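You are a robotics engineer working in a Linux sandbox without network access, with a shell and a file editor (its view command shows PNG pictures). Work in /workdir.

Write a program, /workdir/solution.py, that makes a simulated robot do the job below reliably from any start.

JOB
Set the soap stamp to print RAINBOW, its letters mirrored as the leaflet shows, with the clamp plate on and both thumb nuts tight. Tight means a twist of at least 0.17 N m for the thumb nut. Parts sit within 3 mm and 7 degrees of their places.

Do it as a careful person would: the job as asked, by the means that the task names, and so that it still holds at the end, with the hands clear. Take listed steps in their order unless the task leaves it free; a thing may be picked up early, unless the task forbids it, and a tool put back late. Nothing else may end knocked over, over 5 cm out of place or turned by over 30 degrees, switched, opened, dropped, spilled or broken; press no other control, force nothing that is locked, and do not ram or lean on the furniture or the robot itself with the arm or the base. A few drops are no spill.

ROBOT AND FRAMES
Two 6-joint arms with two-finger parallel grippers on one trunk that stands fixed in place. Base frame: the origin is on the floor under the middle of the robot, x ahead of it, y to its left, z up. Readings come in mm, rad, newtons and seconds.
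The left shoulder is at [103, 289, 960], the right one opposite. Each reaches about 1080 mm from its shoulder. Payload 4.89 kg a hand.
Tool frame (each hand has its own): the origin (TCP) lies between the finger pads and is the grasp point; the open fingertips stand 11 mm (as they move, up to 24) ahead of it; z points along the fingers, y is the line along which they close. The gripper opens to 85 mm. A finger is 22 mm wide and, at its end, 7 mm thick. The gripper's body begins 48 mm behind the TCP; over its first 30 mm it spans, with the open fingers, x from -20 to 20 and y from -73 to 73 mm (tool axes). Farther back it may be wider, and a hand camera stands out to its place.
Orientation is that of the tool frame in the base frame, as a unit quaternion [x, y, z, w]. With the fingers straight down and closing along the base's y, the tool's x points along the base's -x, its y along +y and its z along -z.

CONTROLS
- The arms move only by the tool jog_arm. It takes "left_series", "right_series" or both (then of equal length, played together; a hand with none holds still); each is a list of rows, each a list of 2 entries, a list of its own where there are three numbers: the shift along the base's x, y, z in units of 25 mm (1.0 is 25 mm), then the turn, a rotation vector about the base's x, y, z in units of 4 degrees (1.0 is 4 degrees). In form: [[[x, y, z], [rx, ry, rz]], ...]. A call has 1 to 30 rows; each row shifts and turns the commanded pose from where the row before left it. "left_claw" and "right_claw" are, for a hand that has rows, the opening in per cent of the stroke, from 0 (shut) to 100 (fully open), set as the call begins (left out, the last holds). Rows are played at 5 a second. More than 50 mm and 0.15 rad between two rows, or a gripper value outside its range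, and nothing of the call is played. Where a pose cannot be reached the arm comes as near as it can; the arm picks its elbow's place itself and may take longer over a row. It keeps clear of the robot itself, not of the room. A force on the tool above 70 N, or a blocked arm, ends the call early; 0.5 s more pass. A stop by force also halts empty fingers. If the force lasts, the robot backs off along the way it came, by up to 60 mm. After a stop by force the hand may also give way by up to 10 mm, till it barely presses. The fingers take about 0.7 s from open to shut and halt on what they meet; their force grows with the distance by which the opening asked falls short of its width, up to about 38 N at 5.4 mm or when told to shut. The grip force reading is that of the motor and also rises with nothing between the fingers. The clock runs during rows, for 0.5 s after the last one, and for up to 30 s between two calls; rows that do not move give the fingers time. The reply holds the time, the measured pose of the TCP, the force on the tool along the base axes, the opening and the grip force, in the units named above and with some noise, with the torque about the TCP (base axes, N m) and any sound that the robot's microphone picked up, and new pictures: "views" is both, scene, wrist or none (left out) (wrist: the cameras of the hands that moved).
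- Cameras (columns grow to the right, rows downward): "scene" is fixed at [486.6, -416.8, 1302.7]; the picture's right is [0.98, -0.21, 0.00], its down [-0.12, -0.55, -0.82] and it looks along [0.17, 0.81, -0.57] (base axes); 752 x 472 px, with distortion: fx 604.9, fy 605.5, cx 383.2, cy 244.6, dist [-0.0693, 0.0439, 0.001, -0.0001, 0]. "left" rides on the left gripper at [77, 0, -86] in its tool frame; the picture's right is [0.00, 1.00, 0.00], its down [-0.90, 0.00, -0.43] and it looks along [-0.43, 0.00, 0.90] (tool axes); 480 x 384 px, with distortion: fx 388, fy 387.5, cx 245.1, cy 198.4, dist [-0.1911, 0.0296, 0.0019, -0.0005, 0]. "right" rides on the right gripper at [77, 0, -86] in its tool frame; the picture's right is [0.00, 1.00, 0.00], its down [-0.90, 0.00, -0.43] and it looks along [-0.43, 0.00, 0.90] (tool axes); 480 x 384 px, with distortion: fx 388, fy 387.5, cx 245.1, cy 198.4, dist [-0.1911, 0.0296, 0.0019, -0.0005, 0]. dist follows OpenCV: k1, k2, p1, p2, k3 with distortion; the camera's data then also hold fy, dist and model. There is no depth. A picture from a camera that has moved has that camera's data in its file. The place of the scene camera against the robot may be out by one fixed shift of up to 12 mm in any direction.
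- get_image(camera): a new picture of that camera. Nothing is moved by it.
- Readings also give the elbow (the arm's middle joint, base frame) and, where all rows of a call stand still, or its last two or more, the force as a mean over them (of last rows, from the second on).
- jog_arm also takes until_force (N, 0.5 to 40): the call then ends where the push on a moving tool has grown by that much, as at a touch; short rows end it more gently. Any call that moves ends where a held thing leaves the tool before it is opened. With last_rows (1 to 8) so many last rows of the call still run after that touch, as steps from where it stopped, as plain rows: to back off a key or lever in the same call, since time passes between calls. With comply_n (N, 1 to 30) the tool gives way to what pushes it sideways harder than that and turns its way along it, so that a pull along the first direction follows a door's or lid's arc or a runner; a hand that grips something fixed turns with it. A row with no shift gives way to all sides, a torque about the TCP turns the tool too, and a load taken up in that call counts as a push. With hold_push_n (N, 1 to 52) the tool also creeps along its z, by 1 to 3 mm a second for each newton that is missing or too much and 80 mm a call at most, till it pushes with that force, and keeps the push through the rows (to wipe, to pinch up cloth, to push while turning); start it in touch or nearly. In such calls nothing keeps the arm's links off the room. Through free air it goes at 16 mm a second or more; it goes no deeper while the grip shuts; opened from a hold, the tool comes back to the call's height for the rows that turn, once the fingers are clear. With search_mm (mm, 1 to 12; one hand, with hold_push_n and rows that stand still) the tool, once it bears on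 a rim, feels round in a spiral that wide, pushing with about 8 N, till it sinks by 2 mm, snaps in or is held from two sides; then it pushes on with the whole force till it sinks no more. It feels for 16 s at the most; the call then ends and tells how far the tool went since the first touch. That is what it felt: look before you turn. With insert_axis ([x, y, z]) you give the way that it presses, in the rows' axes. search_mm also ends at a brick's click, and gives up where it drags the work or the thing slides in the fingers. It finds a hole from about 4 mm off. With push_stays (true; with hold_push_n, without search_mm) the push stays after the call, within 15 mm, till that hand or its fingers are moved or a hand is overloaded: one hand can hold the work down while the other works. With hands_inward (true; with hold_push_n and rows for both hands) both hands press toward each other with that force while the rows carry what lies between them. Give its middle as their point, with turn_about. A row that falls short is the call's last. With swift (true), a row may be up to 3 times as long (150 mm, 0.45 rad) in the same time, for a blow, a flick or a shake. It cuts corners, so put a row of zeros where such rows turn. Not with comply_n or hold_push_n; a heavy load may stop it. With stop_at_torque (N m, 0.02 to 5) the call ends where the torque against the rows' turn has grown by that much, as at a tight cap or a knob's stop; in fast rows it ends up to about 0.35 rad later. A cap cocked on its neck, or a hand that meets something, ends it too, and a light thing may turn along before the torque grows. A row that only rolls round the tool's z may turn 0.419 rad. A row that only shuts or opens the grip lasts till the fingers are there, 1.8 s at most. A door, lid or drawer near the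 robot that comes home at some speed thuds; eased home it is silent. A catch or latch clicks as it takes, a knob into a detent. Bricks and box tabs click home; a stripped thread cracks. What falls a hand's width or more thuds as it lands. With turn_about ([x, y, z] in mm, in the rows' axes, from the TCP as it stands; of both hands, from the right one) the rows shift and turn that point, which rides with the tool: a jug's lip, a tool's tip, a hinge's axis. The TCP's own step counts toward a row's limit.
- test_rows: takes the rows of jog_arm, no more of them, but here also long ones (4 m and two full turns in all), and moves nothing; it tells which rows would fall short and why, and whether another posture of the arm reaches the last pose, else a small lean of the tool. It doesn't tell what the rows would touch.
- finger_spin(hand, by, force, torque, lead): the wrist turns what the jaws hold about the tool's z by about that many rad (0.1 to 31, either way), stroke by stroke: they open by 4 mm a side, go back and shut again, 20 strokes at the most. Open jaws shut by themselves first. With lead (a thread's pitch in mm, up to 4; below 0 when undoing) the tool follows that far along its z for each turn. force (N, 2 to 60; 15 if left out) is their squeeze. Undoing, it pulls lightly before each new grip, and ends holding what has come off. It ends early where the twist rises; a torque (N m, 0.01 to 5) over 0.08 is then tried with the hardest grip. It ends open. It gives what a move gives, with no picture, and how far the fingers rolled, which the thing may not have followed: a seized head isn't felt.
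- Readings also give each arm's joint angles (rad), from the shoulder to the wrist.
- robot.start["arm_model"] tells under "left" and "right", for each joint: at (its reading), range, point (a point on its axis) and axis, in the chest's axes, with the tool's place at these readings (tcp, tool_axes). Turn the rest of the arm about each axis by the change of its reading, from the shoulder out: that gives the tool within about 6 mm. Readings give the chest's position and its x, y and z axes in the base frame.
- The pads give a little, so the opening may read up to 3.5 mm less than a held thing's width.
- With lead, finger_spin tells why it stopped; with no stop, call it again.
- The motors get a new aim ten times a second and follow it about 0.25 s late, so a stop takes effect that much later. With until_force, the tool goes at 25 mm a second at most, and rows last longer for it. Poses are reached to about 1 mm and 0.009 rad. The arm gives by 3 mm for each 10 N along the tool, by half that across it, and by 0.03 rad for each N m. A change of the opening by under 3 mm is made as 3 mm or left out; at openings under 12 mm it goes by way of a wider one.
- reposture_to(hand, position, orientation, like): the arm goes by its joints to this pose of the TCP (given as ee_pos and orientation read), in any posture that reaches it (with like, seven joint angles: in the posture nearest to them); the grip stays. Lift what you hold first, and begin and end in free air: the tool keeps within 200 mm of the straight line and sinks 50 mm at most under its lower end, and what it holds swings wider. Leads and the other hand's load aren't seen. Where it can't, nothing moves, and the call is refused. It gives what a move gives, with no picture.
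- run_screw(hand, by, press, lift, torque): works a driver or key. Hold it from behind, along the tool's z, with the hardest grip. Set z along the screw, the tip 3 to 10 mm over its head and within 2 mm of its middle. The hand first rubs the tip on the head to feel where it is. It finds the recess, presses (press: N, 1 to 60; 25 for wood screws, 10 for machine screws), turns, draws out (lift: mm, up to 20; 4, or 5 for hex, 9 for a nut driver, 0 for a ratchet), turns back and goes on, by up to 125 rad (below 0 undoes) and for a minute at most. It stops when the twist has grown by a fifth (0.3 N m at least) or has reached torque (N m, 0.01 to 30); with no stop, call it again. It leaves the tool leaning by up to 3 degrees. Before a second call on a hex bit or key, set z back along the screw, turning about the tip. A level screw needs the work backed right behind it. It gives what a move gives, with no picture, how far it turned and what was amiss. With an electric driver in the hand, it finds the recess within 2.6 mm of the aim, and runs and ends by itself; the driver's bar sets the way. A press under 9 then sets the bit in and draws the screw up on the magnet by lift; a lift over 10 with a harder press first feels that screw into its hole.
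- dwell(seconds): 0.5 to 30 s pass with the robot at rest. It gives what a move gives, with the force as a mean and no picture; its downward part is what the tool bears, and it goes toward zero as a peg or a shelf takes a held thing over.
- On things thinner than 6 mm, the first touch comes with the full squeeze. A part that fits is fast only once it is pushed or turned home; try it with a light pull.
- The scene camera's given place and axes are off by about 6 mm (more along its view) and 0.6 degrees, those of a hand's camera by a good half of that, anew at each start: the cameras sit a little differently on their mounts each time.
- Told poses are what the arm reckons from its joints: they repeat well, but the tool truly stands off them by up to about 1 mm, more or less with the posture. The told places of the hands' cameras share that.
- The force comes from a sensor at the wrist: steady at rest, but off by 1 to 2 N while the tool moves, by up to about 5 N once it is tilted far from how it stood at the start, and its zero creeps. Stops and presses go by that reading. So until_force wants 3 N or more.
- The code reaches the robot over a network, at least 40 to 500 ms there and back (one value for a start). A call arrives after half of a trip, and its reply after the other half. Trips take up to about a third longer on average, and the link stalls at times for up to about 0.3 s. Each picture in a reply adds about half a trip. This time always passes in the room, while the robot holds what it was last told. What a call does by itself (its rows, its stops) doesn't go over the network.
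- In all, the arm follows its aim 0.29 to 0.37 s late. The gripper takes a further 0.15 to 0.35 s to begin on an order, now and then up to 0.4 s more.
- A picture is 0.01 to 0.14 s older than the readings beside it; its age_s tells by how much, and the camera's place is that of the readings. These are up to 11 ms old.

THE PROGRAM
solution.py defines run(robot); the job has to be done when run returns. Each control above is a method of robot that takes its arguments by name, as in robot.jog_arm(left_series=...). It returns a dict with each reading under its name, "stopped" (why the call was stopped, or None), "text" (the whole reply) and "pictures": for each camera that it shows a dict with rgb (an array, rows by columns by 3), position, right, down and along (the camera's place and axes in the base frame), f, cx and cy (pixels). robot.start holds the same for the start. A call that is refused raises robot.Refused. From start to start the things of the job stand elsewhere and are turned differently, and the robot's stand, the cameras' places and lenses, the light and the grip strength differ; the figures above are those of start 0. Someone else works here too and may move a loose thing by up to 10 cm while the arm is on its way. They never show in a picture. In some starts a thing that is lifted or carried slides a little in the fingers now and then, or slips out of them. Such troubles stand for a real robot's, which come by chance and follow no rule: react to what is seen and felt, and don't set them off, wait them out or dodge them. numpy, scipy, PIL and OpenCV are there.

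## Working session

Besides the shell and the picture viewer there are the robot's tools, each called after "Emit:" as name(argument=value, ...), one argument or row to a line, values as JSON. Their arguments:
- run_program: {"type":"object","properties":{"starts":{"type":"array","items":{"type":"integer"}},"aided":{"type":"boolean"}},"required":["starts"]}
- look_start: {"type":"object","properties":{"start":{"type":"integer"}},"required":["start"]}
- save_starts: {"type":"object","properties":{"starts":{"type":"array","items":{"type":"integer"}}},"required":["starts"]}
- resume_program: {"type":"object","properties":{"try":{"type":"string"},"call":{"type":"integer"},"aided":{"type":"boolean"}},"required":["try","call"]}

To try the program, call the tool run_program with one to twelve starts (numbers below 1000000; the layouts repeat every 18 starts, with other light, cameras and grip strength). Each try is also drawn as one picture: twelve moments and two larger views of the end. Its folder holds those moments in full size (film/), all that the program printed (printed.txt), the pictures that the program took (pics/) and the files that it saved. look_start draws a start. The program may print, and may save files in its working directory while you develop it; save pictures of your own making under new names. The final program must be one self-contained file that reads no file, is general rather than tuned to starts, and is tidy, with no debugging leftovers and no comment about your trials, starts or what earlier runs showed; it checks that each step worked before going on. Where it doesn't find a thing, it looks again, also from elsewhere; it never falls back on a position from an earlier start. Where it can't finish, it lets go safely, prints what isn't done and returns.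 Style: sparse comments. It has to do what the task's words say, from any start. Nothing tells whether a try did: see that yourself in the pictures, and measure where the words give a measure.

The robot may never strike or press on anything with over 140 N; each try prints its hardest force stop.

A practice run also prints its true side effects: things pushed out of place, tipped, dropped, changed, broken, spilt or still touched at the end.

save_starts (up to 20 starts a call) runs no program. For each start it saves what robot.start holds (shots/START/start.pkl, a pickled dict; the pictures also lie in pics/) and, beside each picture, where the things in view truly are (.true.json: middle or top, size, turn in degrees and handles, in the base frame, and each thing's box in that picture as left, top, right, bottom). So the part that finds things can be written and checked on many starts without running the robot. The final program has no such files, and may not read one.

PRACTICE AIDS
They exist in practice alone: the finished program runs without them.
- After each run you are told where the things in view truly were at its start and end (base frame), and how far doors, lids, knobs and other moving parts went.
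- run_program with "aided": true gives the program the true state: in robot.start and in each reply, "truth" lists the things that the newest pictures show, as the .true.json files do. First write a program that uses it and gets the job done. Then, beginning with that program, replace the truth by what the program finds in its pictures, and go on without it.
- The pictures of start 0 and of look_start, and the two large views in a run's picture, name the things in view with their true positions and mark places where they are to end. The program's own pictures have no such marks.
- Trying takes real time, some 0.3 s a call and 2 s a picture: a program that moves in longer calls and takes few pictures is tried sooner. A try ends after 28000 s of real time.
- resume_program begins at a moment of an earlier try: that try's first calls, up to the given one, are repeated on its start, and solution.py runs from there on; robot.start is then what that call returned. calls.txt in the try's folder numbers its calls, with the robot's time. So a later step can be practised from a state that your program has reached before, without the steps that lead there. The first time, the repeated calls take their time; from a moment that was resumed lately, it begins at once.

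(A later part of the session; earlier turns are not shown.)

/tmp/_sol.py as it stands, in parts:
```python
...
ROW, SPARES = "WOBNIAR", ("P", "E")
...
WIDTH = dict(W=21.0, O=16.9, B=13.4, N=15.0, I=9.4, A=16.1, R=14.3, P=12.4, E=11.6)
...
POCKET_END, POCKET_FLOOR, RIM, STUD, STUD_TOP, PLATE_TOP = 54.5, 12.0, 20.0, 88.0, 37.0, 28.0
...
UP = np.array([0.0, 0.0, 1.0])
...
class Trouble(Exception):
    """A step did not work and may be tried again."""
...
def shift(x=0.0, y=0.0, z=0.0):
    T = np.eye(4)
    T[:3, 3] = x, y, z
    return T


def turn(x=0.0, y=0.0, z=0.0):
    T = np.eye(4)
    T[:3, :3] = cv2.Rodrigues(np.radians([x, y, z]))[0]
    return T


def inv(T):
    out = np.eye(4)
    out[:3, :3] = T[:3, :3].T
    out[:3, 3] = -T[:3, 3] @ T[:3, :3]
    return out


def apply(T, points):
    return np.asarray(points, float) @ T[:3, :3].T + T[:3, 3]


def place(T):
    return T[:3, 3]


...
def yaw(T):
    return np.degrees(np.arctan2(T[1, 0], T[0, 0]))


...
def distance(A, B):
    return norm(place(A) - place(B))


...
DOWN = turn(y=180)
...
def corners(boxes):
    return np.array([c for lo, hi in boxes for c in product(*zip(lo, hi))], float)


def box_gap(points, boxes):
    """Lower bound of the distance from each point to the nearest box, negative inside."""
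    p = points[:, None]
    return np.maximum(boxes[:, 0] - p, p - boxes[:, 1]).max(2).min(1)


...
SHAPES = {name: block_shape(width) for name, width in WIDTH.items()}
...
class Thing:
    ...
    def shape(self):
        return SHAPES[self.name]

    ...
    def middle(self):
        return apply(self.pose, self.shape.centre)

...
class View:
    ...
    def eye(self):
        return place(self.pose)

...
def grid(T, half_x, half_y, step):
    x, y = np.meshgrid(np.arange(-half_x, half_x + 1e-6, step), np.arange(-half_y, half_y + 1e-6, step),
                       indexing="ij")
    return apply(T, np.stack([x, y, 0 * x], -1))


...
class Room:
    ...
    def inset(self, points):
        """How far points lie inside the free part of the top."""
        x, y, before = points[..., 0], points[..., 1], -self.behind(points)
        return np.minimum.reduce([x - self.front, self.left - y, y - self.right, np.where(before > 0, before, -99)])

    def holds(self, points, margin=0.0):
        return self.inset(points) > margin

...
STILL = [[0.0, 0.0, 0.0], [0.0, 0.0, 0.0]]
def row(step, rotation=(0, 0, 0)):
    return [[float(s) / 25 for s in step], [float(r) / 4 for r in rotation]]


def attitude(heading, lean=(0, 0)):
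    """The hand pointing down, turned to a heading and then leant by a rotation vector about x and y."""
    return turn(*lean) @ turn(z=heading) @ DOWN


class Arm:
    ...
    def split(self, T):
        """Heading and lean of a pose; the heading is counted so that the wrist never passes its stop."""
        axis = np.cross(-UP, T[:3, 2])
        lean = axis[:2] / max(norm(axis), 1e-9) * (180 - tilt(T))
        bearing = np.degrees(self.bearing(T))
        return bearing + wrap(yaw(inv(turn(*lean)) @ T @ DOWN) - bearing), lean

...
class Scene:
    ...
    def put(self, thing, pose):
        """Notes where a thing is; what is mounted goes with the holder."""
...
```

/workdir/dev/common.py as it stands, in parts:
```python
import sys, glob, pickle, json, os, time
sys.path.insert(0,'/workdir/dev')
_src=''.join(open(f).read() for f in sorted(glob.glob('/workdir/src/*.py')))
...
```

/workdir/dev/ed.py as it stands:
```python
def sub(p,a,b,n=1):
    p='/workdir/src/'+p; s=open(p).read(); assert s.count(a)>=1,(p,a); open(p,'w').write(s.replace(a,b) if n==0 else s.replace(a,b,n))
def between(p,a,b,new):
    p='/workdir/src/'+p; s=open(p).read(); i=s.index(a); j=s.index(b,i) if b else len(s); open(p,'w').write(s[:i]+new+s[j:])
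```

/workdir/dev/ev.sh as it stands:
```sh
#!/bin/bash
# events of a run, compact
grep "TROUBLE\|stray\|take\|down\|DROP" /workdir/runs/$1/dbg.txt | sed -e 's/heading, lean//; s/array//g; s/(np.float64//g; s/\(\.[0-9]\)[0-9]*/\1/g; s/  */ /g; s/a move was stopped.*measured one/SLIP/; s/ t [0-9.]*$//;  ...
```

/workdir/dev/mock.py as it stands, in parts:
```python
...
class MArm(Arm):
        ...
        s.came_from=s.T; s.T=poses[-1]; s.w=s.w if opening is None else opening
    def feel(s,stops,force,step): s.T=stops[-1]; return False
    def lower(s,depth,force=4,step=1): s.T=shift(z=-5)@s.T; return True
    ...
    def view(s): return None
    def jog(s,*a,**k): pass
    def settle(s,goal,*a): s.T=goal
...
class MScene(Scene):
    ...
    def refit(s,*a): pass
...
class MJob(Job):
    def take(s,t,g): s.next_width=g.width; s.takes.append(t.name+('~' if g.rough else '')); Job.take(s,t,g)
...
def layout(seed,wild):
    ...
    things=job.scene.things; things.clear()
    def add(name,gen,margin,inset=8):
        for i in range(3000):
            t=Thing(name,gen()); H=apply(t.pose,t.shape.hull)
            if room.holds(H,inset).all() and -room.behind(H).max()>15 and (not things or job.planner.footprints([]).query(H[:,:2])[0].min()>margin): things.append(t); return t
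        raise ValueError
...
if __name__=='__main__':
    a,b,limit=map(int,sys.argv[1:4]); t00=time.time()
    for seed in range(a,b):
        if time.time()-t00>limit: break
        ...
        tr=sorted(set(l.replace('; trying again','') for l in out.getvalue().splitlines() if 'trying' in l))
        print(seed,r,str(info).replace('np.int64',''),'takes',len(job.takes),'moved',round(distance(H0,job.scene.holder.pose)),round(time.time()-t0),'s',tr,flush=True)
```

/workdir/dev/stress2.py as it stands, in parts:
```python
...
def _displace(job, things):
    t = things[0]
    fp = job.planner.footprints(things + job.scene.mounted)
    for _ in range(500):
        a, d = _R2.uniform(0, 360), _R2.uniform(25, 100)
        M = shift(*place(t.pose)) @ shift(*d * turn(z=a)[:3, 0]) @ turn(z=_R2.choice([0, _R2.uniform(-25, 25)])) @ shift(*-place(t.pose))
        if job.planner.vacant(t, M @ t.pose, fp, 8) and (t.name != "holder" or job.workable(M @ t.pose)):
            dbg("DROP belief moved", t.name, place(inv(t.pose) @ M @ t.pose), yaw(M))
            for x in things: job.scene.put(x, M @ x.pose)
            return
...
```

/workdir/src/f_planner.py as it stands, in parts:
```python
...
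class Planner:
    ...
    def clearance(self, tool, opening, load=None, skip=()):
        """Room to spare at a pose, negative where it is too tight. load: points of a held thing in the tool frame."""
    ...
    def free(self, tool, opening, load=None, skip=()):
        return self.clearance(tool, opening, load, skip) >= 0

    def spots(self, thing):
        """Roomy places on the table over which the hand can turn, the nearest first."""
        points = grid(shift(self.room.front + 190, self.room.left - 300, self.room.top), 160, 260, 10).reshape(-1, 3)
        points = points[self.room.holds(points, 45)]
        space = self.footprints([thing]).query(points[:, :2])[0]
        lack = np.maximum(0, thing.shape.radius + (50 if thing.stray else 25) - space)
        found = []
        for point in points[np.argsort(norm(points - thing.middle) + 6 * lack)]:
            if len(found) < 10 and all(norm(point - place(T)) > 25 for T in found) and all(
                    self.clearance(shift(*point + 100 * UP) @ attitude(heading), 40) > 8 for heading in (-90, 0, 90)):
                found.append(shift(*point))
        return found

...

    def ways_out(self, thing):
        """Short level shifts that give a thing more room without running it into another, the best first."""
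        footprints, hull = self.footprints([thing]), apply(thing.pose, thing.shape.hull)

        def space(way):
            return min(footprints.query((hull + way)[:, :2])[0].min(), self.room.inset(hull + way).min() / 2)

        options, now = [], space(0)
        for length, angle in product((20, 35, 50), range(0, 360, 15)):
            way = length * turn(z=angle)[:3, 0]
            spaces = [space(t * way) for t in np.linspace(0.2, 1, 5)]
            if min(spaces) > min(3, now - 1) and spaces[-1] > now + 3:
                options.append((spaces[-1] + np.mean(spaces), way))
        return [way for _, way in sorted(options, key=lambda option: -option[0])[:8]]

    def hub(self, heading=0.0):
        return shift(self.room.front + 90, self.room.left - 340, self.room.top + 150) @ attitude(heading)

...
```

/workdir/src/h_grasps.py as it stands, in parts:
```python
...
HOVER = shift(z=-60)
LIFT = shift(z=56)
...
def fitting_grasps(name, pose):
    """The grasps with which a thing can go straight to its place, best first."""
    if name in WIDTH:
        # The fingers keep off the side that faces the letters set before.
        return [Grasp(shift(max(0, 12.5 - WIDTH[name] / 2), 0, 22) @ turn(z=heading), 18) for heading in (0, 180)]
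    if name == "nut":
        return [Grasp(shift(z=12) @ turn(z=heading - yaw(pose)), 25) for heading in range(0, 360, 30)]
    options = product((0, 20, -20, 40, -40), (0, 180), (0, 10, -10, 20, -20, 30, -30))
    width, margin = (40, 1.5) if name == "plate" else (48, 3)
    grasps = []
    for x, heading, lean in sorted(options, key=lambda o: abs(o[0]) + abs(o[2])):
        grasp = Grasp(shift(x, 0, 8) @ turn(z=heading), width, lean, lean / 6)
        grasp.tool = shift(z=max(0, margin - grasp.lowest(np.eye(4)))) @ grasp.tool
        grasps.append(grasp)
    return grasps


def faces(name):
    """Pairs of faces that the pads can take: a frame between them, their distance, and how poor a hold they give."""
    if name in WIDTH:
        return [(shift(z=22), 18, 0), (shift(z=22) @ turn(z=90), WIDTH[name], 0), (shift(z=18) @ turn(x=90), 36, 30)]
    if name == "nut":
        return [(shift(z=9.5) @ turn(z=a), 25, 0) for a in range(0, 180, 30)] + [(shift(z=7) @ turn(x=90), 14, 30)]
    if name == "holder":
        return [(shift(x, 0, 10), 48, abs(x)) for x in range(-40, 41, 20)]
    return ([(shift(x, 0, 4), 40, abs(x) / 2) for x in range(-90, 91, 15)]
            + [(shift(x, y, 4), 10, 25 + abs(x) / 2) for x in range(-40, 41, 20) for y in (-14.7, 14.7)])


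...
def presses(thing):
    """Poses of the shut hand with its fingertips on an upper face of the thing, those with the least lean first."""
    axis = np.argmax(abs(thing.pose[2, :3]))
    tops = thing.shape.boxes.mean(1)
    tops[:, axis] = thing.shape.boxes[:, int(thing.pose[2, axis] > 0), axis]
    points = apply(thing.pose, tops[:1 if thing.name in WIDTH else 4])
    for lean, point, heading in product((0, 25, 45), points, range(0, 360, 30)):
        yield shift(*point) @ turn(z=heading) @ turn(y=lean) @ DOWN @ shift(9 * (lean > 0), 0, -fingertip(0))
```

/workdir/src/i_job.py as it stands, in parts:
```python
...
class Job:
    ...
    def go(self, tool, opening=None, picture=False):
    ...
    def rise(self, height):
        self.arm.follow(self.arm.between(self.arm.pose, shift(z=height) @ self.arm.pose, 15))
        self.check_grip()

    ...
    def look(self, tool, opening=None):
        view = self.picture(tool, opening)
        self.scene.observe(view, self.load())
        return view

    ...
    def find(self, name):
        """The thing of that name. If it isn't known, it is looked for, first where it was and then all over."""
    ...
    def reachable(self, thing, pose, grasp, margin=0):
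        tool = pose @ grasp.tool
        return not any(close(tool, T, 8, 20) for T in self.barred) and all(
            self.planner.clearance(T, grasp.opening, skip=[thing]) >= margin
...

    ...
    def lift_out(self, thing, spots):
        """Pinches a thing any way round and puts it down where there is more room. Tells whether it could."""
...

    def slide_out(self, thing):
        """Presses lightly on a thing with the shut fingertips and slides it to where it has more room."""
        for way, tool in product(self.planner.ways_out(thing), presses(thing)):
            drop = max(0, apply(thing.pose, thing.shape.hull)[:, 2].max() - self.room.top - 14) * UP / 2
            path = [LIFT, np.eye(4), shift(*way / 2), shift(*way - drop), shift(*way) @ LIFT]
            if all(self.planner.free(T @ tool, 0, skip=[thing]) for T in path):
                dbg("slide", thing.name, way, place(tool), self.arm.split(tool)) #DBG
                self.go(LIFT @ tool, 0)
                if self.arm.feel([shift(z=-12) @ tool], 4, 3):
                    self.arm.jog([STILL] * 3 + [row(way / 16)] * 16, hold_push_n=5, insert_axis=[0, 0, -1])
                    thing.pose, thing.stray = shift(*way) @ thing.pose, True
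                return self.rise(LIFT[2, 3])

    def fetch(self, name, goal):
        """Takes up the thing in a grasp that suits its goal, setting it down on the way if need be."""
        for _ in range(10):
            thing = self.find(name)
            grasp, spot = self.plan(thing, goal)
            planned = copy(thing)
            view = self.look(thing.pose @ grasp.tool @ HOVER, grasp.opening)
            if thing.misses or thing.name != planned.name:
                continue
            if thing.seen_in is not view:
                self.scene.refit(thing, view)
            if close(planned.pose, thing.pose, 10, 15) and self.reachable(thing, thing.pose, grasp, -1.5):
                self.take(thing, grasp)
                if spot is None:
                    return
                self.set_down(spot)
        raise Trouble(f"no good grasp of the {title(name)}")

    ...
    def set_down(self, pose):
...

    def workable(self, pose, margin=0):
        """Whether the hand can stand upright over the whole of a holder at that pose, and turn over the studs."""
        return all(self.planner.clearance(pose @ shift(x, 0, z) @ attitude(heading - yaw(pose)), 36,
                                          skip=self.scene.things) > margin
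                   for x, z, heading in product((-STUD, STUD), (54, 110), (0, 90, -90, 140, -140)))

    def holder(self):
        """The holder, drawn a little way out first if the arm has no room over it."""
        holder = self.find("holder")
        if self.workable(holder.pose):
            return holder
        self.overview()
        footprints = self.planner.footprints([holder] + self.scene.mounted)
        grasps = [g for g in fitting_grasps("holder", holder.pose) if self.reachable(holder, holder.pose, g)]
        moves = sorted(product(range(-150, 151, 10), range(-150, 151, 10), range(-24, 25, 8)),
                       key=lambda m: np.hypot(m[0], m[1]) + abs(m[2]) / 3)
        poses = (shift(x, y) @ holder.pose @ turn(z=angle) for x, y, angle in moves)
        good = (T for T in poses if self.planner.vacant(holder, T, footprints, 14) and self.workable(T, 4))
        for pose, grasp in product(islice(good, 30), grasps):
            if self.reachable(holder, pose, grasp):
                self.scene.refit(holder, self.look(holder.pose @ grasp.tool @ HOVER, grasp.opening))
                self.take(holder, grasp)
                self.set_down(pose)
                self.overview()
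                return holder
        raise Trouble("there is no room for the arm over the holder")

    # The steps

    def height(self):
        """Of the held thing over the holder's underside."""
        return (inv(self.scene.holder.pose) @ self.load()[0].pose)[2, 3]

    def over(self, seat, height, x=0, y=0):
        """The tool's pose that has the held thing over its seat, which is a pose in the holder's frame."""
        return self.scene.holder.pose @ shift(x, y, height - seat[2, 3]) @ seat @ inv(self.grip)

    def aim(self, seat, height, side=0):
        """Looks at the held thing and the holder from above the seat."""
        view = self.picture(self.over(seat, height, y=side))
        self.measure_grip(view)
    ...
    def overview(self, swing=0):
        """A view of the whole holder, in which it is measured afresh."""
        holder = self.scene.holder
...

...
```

```bash
cd /workdir; dev/ev.sh 027_start99 | grep -i plate; cat > /tmp/e1.py <<'EOF'
import sys; sys.path.insert(0,'/workdir/dev')
from ed import *
f='f_planner.py'
sub(f,'''    def spots(self, thing):
        """Roomy places on the table over which the hand can turn, the nearest first."""
        points = grid(shift(self.room.front + 190, self.room.left - 300, self.room.top), 160, 260, 10).reshape(-1, 3)
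        points = points[self.room.holds(points, 45)]
''','''    def cells(self):
        points = grid(shift(self.room.front + 190, self.room.left - 300, self.room.top), 160, 260, 10).reshape(-1, 3)
        return points[self.room.holds(points, 45)]

    def spots(self, thing, avoid=None):
        """Roomy places on the table over which the hand can turn, the nearest first. avoid: a site for the holder."""
        points = self.cells()
        if avoid is not None:
            points = points[box_gap(apply(inv(avoid), points), SHAPES["holder"].boxes) > 35]
''')
between(f,'    def ways_out(self, thing):','    def hub(self','''    def workable(self, pose, margin=0):
        """Whether the hand can stand upright over the whole of a holder at that pose, and turn over the studs."""
        return all(self.clearance(pose @ shift(x, 0, z) @ attitude(heading - yaw(pose)), 36, skip=self.things) > margin
                   for x, z, heading in product((-STUD, STUD), (54, 110), (0, 90, -90, 140, -140)))

    def sites(self, holder, skip):
        """Workable poses for the holder, each with the parts that have to be taken from there; the easiest first."""
        others = [t for t in self.things if t not in skip]
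        points = np.vstack([apply(t.pose, t.shape.hull) for t in others])
        owners = np.repeat(others, [len(t.shape.hull) for t in others])
        outline, options = corners(holder.shape.boxes[:1]), []
        for cell, angle in product(self.cells(), range(-88, 90, 8)):
            pose = shift(*cell) @ turn(z=yaw(holder.pose) + angle)
            if self.room.holds(apply(pose, outline), 10).all():
                there = set(owners[(abs(apply(inv(pose), points)[:, :2]) < (120, 38)).all(1)])
                if all(t.name in (*ROW, "nut") for t in there):
                    options.append((distance(pose, holder.pose) + abs(angle) / 2 + 200 * len(there), pose, there))
        options.sort(key=lambda option: option[0])
        return ((pose, there) for _, pose, there in options if self.workable(pose, 4))

    def ways_out(self, thing, riders):
        """Short level shifts that free a thing or bring it into reach without running it into another; best first."""
        footprints, hull = self.footprints([thing] + riders), apply(thing.pose, thing.shape.hull)

        def space(way):
            return min(footprints.query((hull + way)[:, :2])[0].min(), self.room.inset(hull + way).min() / 2, 25)

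        def ease(way):
            return min(0, self.clearance(shift(*thing.middle + way + 40 * UP) @ DOWN, 40, skip=self.things))

        options, now = [], space(0)
        for length, angle in product((20, 32, 44), range(0, 360, 15)):
            way = length * turn(z=angle)[:3, 0]
            spaces = [space(t * way) for t in np.linspace(0.2, 1, 5)]
            gain = spaces[-1] - now + ease(way) - ease(0)
            if min(spaces) > min(3, now - 1) and gain > 3:
                options.append((gain + np.mean(spaces), way))
        return [way for _, way in sorted(options, key=lambda option: -option[0])[:8]]

''')
f='h_grasps.py'
sub(f,'''    options = product((0, 20, -20, 40, -40), (0, 180), (0, 10, -10, 20, -20, 30, -30))
    width, margin = (40, 1.5) if name == "plate" else (48, 3)
''','''    # The holder is too heavy to be lifted far from its middle.
    width, margin, places = (40, 1.5, (0, 20, -20, 40, -40)) if name == "plate" else (48, 3, (0, 12, -12))
    options = product(places, (0, 180), (0, 10, -10, 20, -20, 30, -30))
''')
sub(f,'''    if name == "holder":
        return [(shift(x, 0, 10), 48, abs(x)) for x in range(-40, 41, 20)]
''','')
sub(f,'tops[:1 if thing.name in WIDTH else 4]','tops[:4 if thing.name in ("plate", "nut") else 1]')
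f='i_job.py'
between(f,'    def slide_out(self, thing):','    def fetch(self, name, goal):','''    def slide_out(self, thing):
        """Presses on a thing with the shut fingertips and slides it to where it is easier to take."""
        riders = self.scene.mounted if thing.name == "holder" else [
            t for t in self.scene.things if (t.name, thing.name) == ("rest", "plate") and distance(t.pose, thing.pose) < 30]
        height = apply(thing.pose, thing.shape.hull)[:, 2].max() - self.room.top
        drop = max(0, height - 14) * UP / 2 * (thing.shape.radius < 50)
        for way, tool in product(self.planner.ways_out(thing, riders), presses(thing)):
            path = [LIFT, np.eye(4), shift(*way / 2), shift(*way - drop), shift(*way) @ LIFT]
            if all(self.planner.free(T @ tool, 0, skip=[thing]) for T in path):
                dbg("slide", thing.name, way, place(tool), self.arm.split(tool)) #DBG
                self.go(LIFT @ tool, 0)
                if self.arm.feel([shift(z=-12) @ tool], 4, 3):
                    force = 10 if thing.name == "holder" else 5
                    self.arm.jog([STILL] * 3 + [row(way / 16)] * 16, hold_push_n=force, insert_axis=[0, 0, -1])
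                    self.scene.put(thing, shift(*way) @ thing.pose)
                    thing.stray = thing.name != "holder"
                return self.rise(LIFT[2, 3])

''')
between(f,'    def workable(self, pose, margin=0):','    # The steps','''    def holder(self):
        """The holder, moved first if the arm has no room over it."""
        holder = self.find("holder")
        if self.planner.workable(holder.pose):
            return holder
        self.overview()
        grasps = [g for g in fitting_grasps("holder", holder.pose) if self.reachable(holder, holder.pose, g)]
        if not grasps:
            self.slide_out(holder)
            holder.misses = 1
            raise Trouble("the holder lay out of reach of a good grasp")
        for site, parts in islice(self.planner.sites(holder, [holder] + self.scene.mounted), 40):
            for part in parts:
                self.lift_out(part, self.planner.spots(part, site))
                self.find(part.name)
            for grasp in grasps:
                if self.reachable(holder, holder.pose, grasp) and self.reachable(holder, site, grasp):
                    dbg("move holder", place(site), yaw(site)) #DBG
                    self.scene.refit(holder, self.look(holder.pose @ grasp.tool @ HOVER, grasp.opening))
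                    self.take(holder, grasp)
                    self.set_down(site)
                    self.overview()
                    return holder
            if parts:
                break
        raise Trouble("there is no room for the arm over the holder")

''')
EOF
python3 /tmp/e1.py; sed -i 's/job.workable/job.planner.workable/' dev/stress2.py
python3 - <<'EOF'
s=open('/workdir/dev/mock.py').read()
s=s.replace("def feel(s,stops,force,step): s.T=stops[-1]; return False","def feel(s,stops,force,step): s.T=stops[-1]; return s.w==0")
s=s.replace("def jog(s,*a,**k): pass","def jog(s,rows,*a,**k): s.T=shift(*25*np.sum([r[0] for r in rows],0))@s.T; s.job.takes+=['slide']*bool(k)")
s=s.replace("def add(name,gen,margin,inset=8)","def add(name,gen,margin,inset=22)")
s=s.replace("a,b,limit=map(int,sys.argv[1:4]); t00=time.time()\n    for seed in range(a,b):","limit=int(sys.argv[1]); t00=time.time()\n    for seed in eval(sys.argv[2]):")
s=s.replace("'takes',len(job.takes),","'takes',len(job.takes),[x for x in job.takes if x=='slide' or '~' in x],")
open('/workdir/dev/mock.py','w').write(s)
EOF
cd dev; export OMP_NUM_THREADS=1 OPENBLAS_NUM_THREADS=1; (timeout 570 python3 mock.py 400 "range(1,1000,3)" > /tmp/a1.txt 2>&1 &  timeout 570 python3 mock.py 400 "range(2,1000,3)" > /tmp/a2.txt 2>&1; wait); wc -l /tmp/a1.txt /tmp/a2.txt; cat /tmp/a1.txt /tmp/a2.txt | grep 'FAIL\|slide\|Error\|line' | cut -c1-230 | head -50
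```

```text
[175] take plate [945.6 93.4 758.2] -88 0 ((-87.9), ([-29.9, -1.0])) 40 52
  157 /tmp/a1.txt
  166 /tmp/a2.txt
  323 total
4 FAIL 0 one step kept going wrong ((633), (697), 'H', (287, 124, -23), 'P', (215, 455, -90)) takes 1 ['slide'] moved 20 1 s ['the holder lay out of reach of a good grasp']
49 ok ((433), (597), 'H', (163, 111, -21), 'P', (249, 460, -102)) takes 13 ['slide'] moved 49 3 s ['the holder lay out of reach of a good grasp']
136 FAIL 0 one step kept going wrong ((683), (547), 'H', (239, 125, -7), 'P', (269, 418, -96)) takes 0 [] moved 0 1 s ['the holder lay out of reach of a good grasp']
184 FAIL 0 one step kept going wrong ((533), (547), 'H', (260, 70, -5), 'P', (234, 435, -95)) takes 1 ['slide'] moved 44 1 s ['the holder lay out of reach of a good grasp']
199 ok ((533), (647), 'H', (218, 136, -179), 'P', (218, 450, -70)) takes 14 ['slide'] moved 63 3 s ['the holder lay out of reach of a good grasp']
214 FAIL 0 one step kept going wrong ((433), (547), 'H', (272, 119, -172), 'P', (270, 400, -87)) takes 1 ['slide'] moved 32 1 s ['the holder lay out of reach of a good grasp']
244 ok ((683), (547), 'H', (159, 450, -101), 'P', (251, 421, -101)) takes 14 ['slide'] moved 0 9 s ['the plate lay out of reach of a good grasp']
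274 FAIL 0 one step kept going wrong ((583), (697), 'H', (180, 67, -4), 'P', (264, 452, -81)) takes 1 ['slide'] moved 44 1 s ['the holder lay out of reach of a good grasp']
298 ok ((533), (647), 'H', (264, 79, -167), 'P', (268, 449, -83)) takes 15 ['slide', 'slide'] moved 189 3 s ['the holder lay out of reach of a good grasp']
388 FAIL 0 one step kept going wrong ((533), (547), 'H', (192, 130, -169), 'P', (223, 451, -72)) takes 0 [] moved 0 1 s ['the holder lay out of reach of a good grasp']
391 FAIL 0 one step kept going wrong ((483), (547), 'H', (157, 134, 0), 'P', (260, 469, -84)) takes 1 ['slide'] moved 20 1 s ['the holder lay out of reach of a good grasp']
415 ok ((533), (697), 'H', (202, 101, -17), 'P', (245, 416, -86)) takes 12 ['slide'] moved 92 3 s ['the holder lay out of reach of a good grasp']
424 ok ((483), (647), 'H', (202, 94, -169), 'P', (259, 457, -93)) takes 12 ['slide'] moved 59 3 s ['the holder lay out of reach of a good grasp']
427 FAIL 0 one step kept going wrong ((683), (647), 'H', (135, 90, -7), 'P', (251, 431, -88)) takes 2 ['slide', 'slide'] moved 75 1 s ['the holder lay out of reach of a good grasp']
442 FAIL 0 one step kept going wrong ((583), (597), 'H', (341, 459, -94), 'P', (228, 464, -90)) takes 0 [] moved 0 1 s ['the holder lay out of reach of a good grasp']
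451 FAIL 0 one step kept going wrong ((633), (597), 'H', (133, 84, -178), 'P', (258, 449, -84)) takes 2 ['slide', 'slide'] moved 64 1 s ['the holder lay out of reach of a good grasp']
65 ok ((483), (547), 'H', (142, 401, -101), 'P', (226, 89, -176)) takes 14 ['slide', 'slide'] moved 0 12 s ['the plate lay out of reach of a good grasp']
113 ok ((483), (547), 'H', (142, 416, -78), 'P', (189, 122, -172)) takes 12 ['slide'] moved 0 6 s ['the plate lay out of reach of a good grasp']
122 ok ((683), (697), 'H', (126, 445, -90), 'P', (233, 106, -28)) takes 14 ['N~', 'slide'] moved 0 13 s ['the letter N lay out of reach of a good grasp', 'the plate lay out of reach of a good grasp']
143 ok ((683), (597), 'H', (144, 436, -81), 'P', (336, 380, -96)) takes 16 ['R~', 'slide', 'slide'] moved 0 19 s ['the letter R lay out of reach of a good grasp', 'the plate lay out of reach of a good grasp']
224 ok ((633), (647), 'H', (122, 443, -87), 'P', (139, 86, -179)) takes 12 ['slide', 'slide'] moved 0 13 s ['the plate lay out of reach of a good grasp']
239 ok ((633), (547), 'H', (134, 451, -96), 'P', (142, 65, -11)) takes 14 ['slide', 'slide', 'slide'] moved 0 21 s ['the plate lay out of reach of a good grasp']
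263 ok ((683), (597), 'H', (142, 404, -98), 'P', (297, 223, -81)) takes 15 ['slide'] moved 0 8 s ['the plate lay out of reach of a good grasp']
281 ok ((583), (597), 'H', (137, 407, -86), 'P', (137, 78, -15)) takes 14 ['slide', 'slide', 'slide', 'plate~'] moved 0 23 s ['the plate lay out of reach of a good grasp']
287 ok ((683), (697), 'H', (146, 443, -79), 'P', (150, 87, -172)) takes 14 ['slide'] moved 0 7 s ['the plate lay out of reach of a good grasp']
290 ok ((483), (597), 'H', (123, 424, -89), 'P', (133, 94, -18)) takes 12 ['slide'] moved 0 6 s ['the plate lay out of reach of a good grasp']
341 ok ((683), (647), 'H', (155, 384, -95), 'P', (216, 115, -22)) takes 15 ['A~', 'slide'] moved 0 12 s ['the letter A lay out of reach of a good grasp', 'the plate lay out of reach of a good grasp']
371 ok ((683), (597), 'H', (122, 436, -92), 'P', (177, 142, -176)) takes 14 ['slide'] moved 0 7 s ['the plate lay out of reach of a good grasp']
398 ok ((683), (697), 'H', (140, 431, -95), 'P', (306, 253, -74)) takes 14 ['slide'] moved 0 7 s ['the plate lay out of reach of a good grasp']
470 ok ((683), (597), 'H', (130, 387, -85), 'P', (287, 313, -97)) takes 17 ['slide'] moved 0 9 s ['the plate lay out of reach of a good grasp']
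```

```bash
cd /workdir && cmp solution.py bak/final_029.py && echo same && wc -l src/*.py && ls bak | tail -20 && diff -r bak/src_1930 src | head -400
```

```text
same
  239 src/a_geometry.py
   73 src/b_camera.py
   62 src/c_room.py
  305 src/d_vision.py
  128 src/d_vision2.py
  176 src/e_arm.py
  136 src/f_planner.py
  239 src/g_scene.py
  118 src/h_grasps.py
  544 src/i_job.py
 2020 total
final_029.py
src_0808
src_0930
src_1045
src_1540
src_1930
diff -r bak/src_1930/f_planner.py src/f_planner.py
44,45c44
<     def spots(self, thing):
<         """Roomy places on the table over which the hand can turn, the nearest first."""
---
>     def cells(self):
47c46,52
<         points = points[self.room.holds(points, 45)]
---
>         return points[self.room.holds(points, 45)]
> 
>     def spots(self, thing, avoid=None):
>         """Roomy places on the table over which the hand can turn, the nearest first. avoid: a site for the holder."""
>         points = self.cells()
>         if avoid is not None:
>             points = points[box_gap(apply(inv(avoid), points), SHAPES["holder"].boxes) > 35]
64,66c69,91
<     def ways_out(self, thing):
<         """Short level shifts that give a thing more room without running it into another, the best first."""
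<         footprints, hull = self.footprints([thing]), apply(thing.pose, thing.shape.hull)
---
>     def workable(self, pose, margin=0):
>         """Whether the hand can stand upright over the whole of a holder at that pose, and turn over the studs."""
>         return all(self.clearance(pose @ shift(x, 0, z) @ attitude(heading - yaw(pose)), 36, skip=self.things) > margin
>                    for x, z, heading in product((-STUD, STUD), (54, 110), (0, 90, -90, 140, -140)))
> 
>     def sites(self, holder, skip):
>         """Workable poses for the holder, each with the parts that have to be taken from there; the easiest first."""
>         others = [t for t in self.things if t not in skip]
>         points = np.vstack([apply(t.pose, t.shape.hull) for t in others])
>         owners = np.repeat(others, [len(t.shape.hull) for t in others])
>         outline, options = corners(holder.shape.boxes[:1]), []
>         for cell, angle in product(self.cells(), range(-88, 90, 8)):
>             pose = shift(*cell) @ turn(z=yaw(holder.pose) + angle)
>             if self.room.holds(apply(pose, outline), 10).all():
>                 there = set(owners[(abs(apply(inv(pose), points)[:, :2]) < (120, 38)).all(1)])
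>                 if all(t.name in (*ROW, "nut") for t in there):
>                     options.append((distance(pose, holder.pose) + abs(angle) / 2 + 200 * len(there), pose, there))
>         options.sort(key=lambda option: option[0])
>         return ((pose, there) for _, pose, there in options if self.workable(pose, 4))
> 
>     def ways_out(self, thing, riders):
>         """Short level shifts that free a thing or bring it into reach without running it into another; best first."""
>         footprints, hull = self.footprints([thing] + riders), apply(thing.pose, thing.shape.hull)
69c94,97
<             return min(footprints.query((hull + way)[:, :2])[0].min(), self.room.inset(hull + way).min() / 2)
---
>             return min(footprints.query((hull + way)[:, :2])[0].min(), self.room.inset(hull + way).min() / 2, 25)
> 
>         def ease(way):
>             return min(0, self.clearance(shift(*thing.middle + way + 40 * UP) @ DOWN, 40, skip=self.things))
72c100
<         for length, angle in product((20, 35, 50), range(0, 360, 15)):
---
>         for length, angle in product((20, 32, 44), range(0, 360, 15)):
75,76c103,105
<             if min(spaces) > min(3, now - 1) and spaces[-1] > now + 3:
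<                 options.append((spaces[-1] + np.mean(spaces), way))
---
>             gain = spaces[-1] - now + ease(way) - ease(0)
>             if min(spaces) > min(3, now - 1) and gain > 3:
>                 options.append((gain + np.mean(spaces), way))
diff -r bak/src_1930/h_grasps.py src/h_grasps.py
55,56c55,57
<     options = product((0, 20, -20, 40, -40), (0, 180), (0, 10, -10, 20, -20, 30, -30))
<     width, margin = (40, 1.5) if name == "plate" else (48, 3)
---
>     # The holder is too heavy to be lifted far from its middle.
>     width, margin, places = (40, 1.5, (0, 20, -20, 40, -40)) if name == "plate" else (48, 3, (0, 12, -12))
>     options = product(places, (0, 180), (0, 10, -10, 20, -20, 30, -30))
71,72d71
<     if name == "holder":
<         return [(shift(x, 0, 10), 48, abs(x)) for x in range(-40, 41, 20)]
117c116
<     points = apply(thing.pose, tops[:1 if thing.name in WIDTH else 4])
---
>     points = apply(thing.pose, tops[:4 if thing.name in ("plate", "nut") else 1])
diff -r bak/src_1930/i_job.py src/i_job.py
193,195c193,198
<         """Presses lightly on a thing with the shut fingertips and slides it to where it has more room."""
<         for way, tool in product(self.planner.ways_out(thing), presses(thing)):
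<             drop = max(0, apply(thing.pose, thing.shape.hull)[:, 2].max() - self.room.top - 14) * UP / 2
---
>         """Presses on a thing with the shut fingertips and slides it to where it is easier to take."""
>         riders = self.scene.mounted if thing.name == "holder" else [
>             t for t in self.scene.things if (t.name, thing.name) == ("rest", "plate") and distance(t.pose, thing.pose) < 30]
>         height = apply(thing.pose, thing.shape.hull)[:, 2].max() - self.room.top
>         drop = max(0, height - 14) * UP / 2 * (thing.shape.radius < 50)
>         for way, tool in product(self.planner.ways_out(thing, riders), presses(thing)):
201,202c204,207
<                     self.arm.jog([STILL] * 3 + [row(way / 16)] * 16, hold_push_n=5, insert_axis=[0, 0, -1])
<                     thing.pose, thing.stray = shift(*way) @ thing.pose, True
---
>                     force = 10 if thing.name == "holder" else 5
>                     self.arm.jog([STILL] * 3 + [row(way / 16)] * 16, hold_push_n=force, insert_axis=[0, 0, -1])
>                     self.scene.put(thing, shift(*way) @ thing.pose)
>                     thing.stray = thing.name != "holder"
283,288d287
<     def workable(self, pose, margin=0):
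<         """Whether the hand can stand upright over the whole of a holder at that pose, and turn over the studs."""
<         return all(self.planner.clearance(pose @ shift(x, 0, z) @ attitude(heading - yaw(pose)), 36,
<                                           skip=self.scene.things) > margin
<                    for x, z, heading in product((-STUD, STUD), (54, 110), (0, 90, -90, 140, -140)))
< 
290c289
<         """The holder, drawn a little way out first if the arm has no room over it."""
---
>         """The holder, moved first if the arm has no room over it."""
292c291
<         if self.workable(holder.pose):
---
>         if self.planner.workable(holder.pose):
295d293
<         footprints = self.planner.footprints([holder] + self.scene.mounted)
297,307c295,312
<         moves = sorted(product(range(-150, 151, 10), range(-150, 151, 10), range(-24, 25, 8)),
<                        key=lambda m: np.hypot(m[0], m[1]) + abs(m[2]) / 3)
<         poses = (shift(x, y) @ holder.pose @ turn(z=angle) for x, y, angle in moves)
<         good = (T for T in poses if self.planner.vacant(holder, T, footprints, 14) and self.workable(T, 4))
<         for pose, grasp in product(islice(good, 30), grasps):
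<             if self.reachable(holder, pose, grasp):
<                 self.scene.refit(holder, self.look(holder.pose @ grasp.tool @ HOVER, grasp.opening))
<                 self.take(holder, grasp)
<                 self.set_down(pose)
<                 self.overview()
<                 return holder
---
>         if not grasps:
>             self.slide_out(holder)
>             holder.misses = 1
>             raise Trouble("the holder lay out of reach of a good grasp")
>         for site, parts in islice(self.planner.sites(holder, [holder] + self.scene.mounted), 40):
>             for part in parts:
>                 self.lift_out(part, self.planner.spots(part, site))
>                 self.find(part.name)
>             for grasp in grasps:
>                 if self.reachable(holder, holder.pose, grasp) and self.reachable(holder, site, grasp):
>                     dbg("move holder", place(site), yaw(site)) #DBG
>                     self.scene.refit(holder, self.look(holder.pose @ grasp.tool @ HOVER, grasp.opening))
>                     self.take(holder, grasp)
>                     self.set_down(site)
>                     self.overview()
>                     return holder
>             if parts:
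>                 break
```

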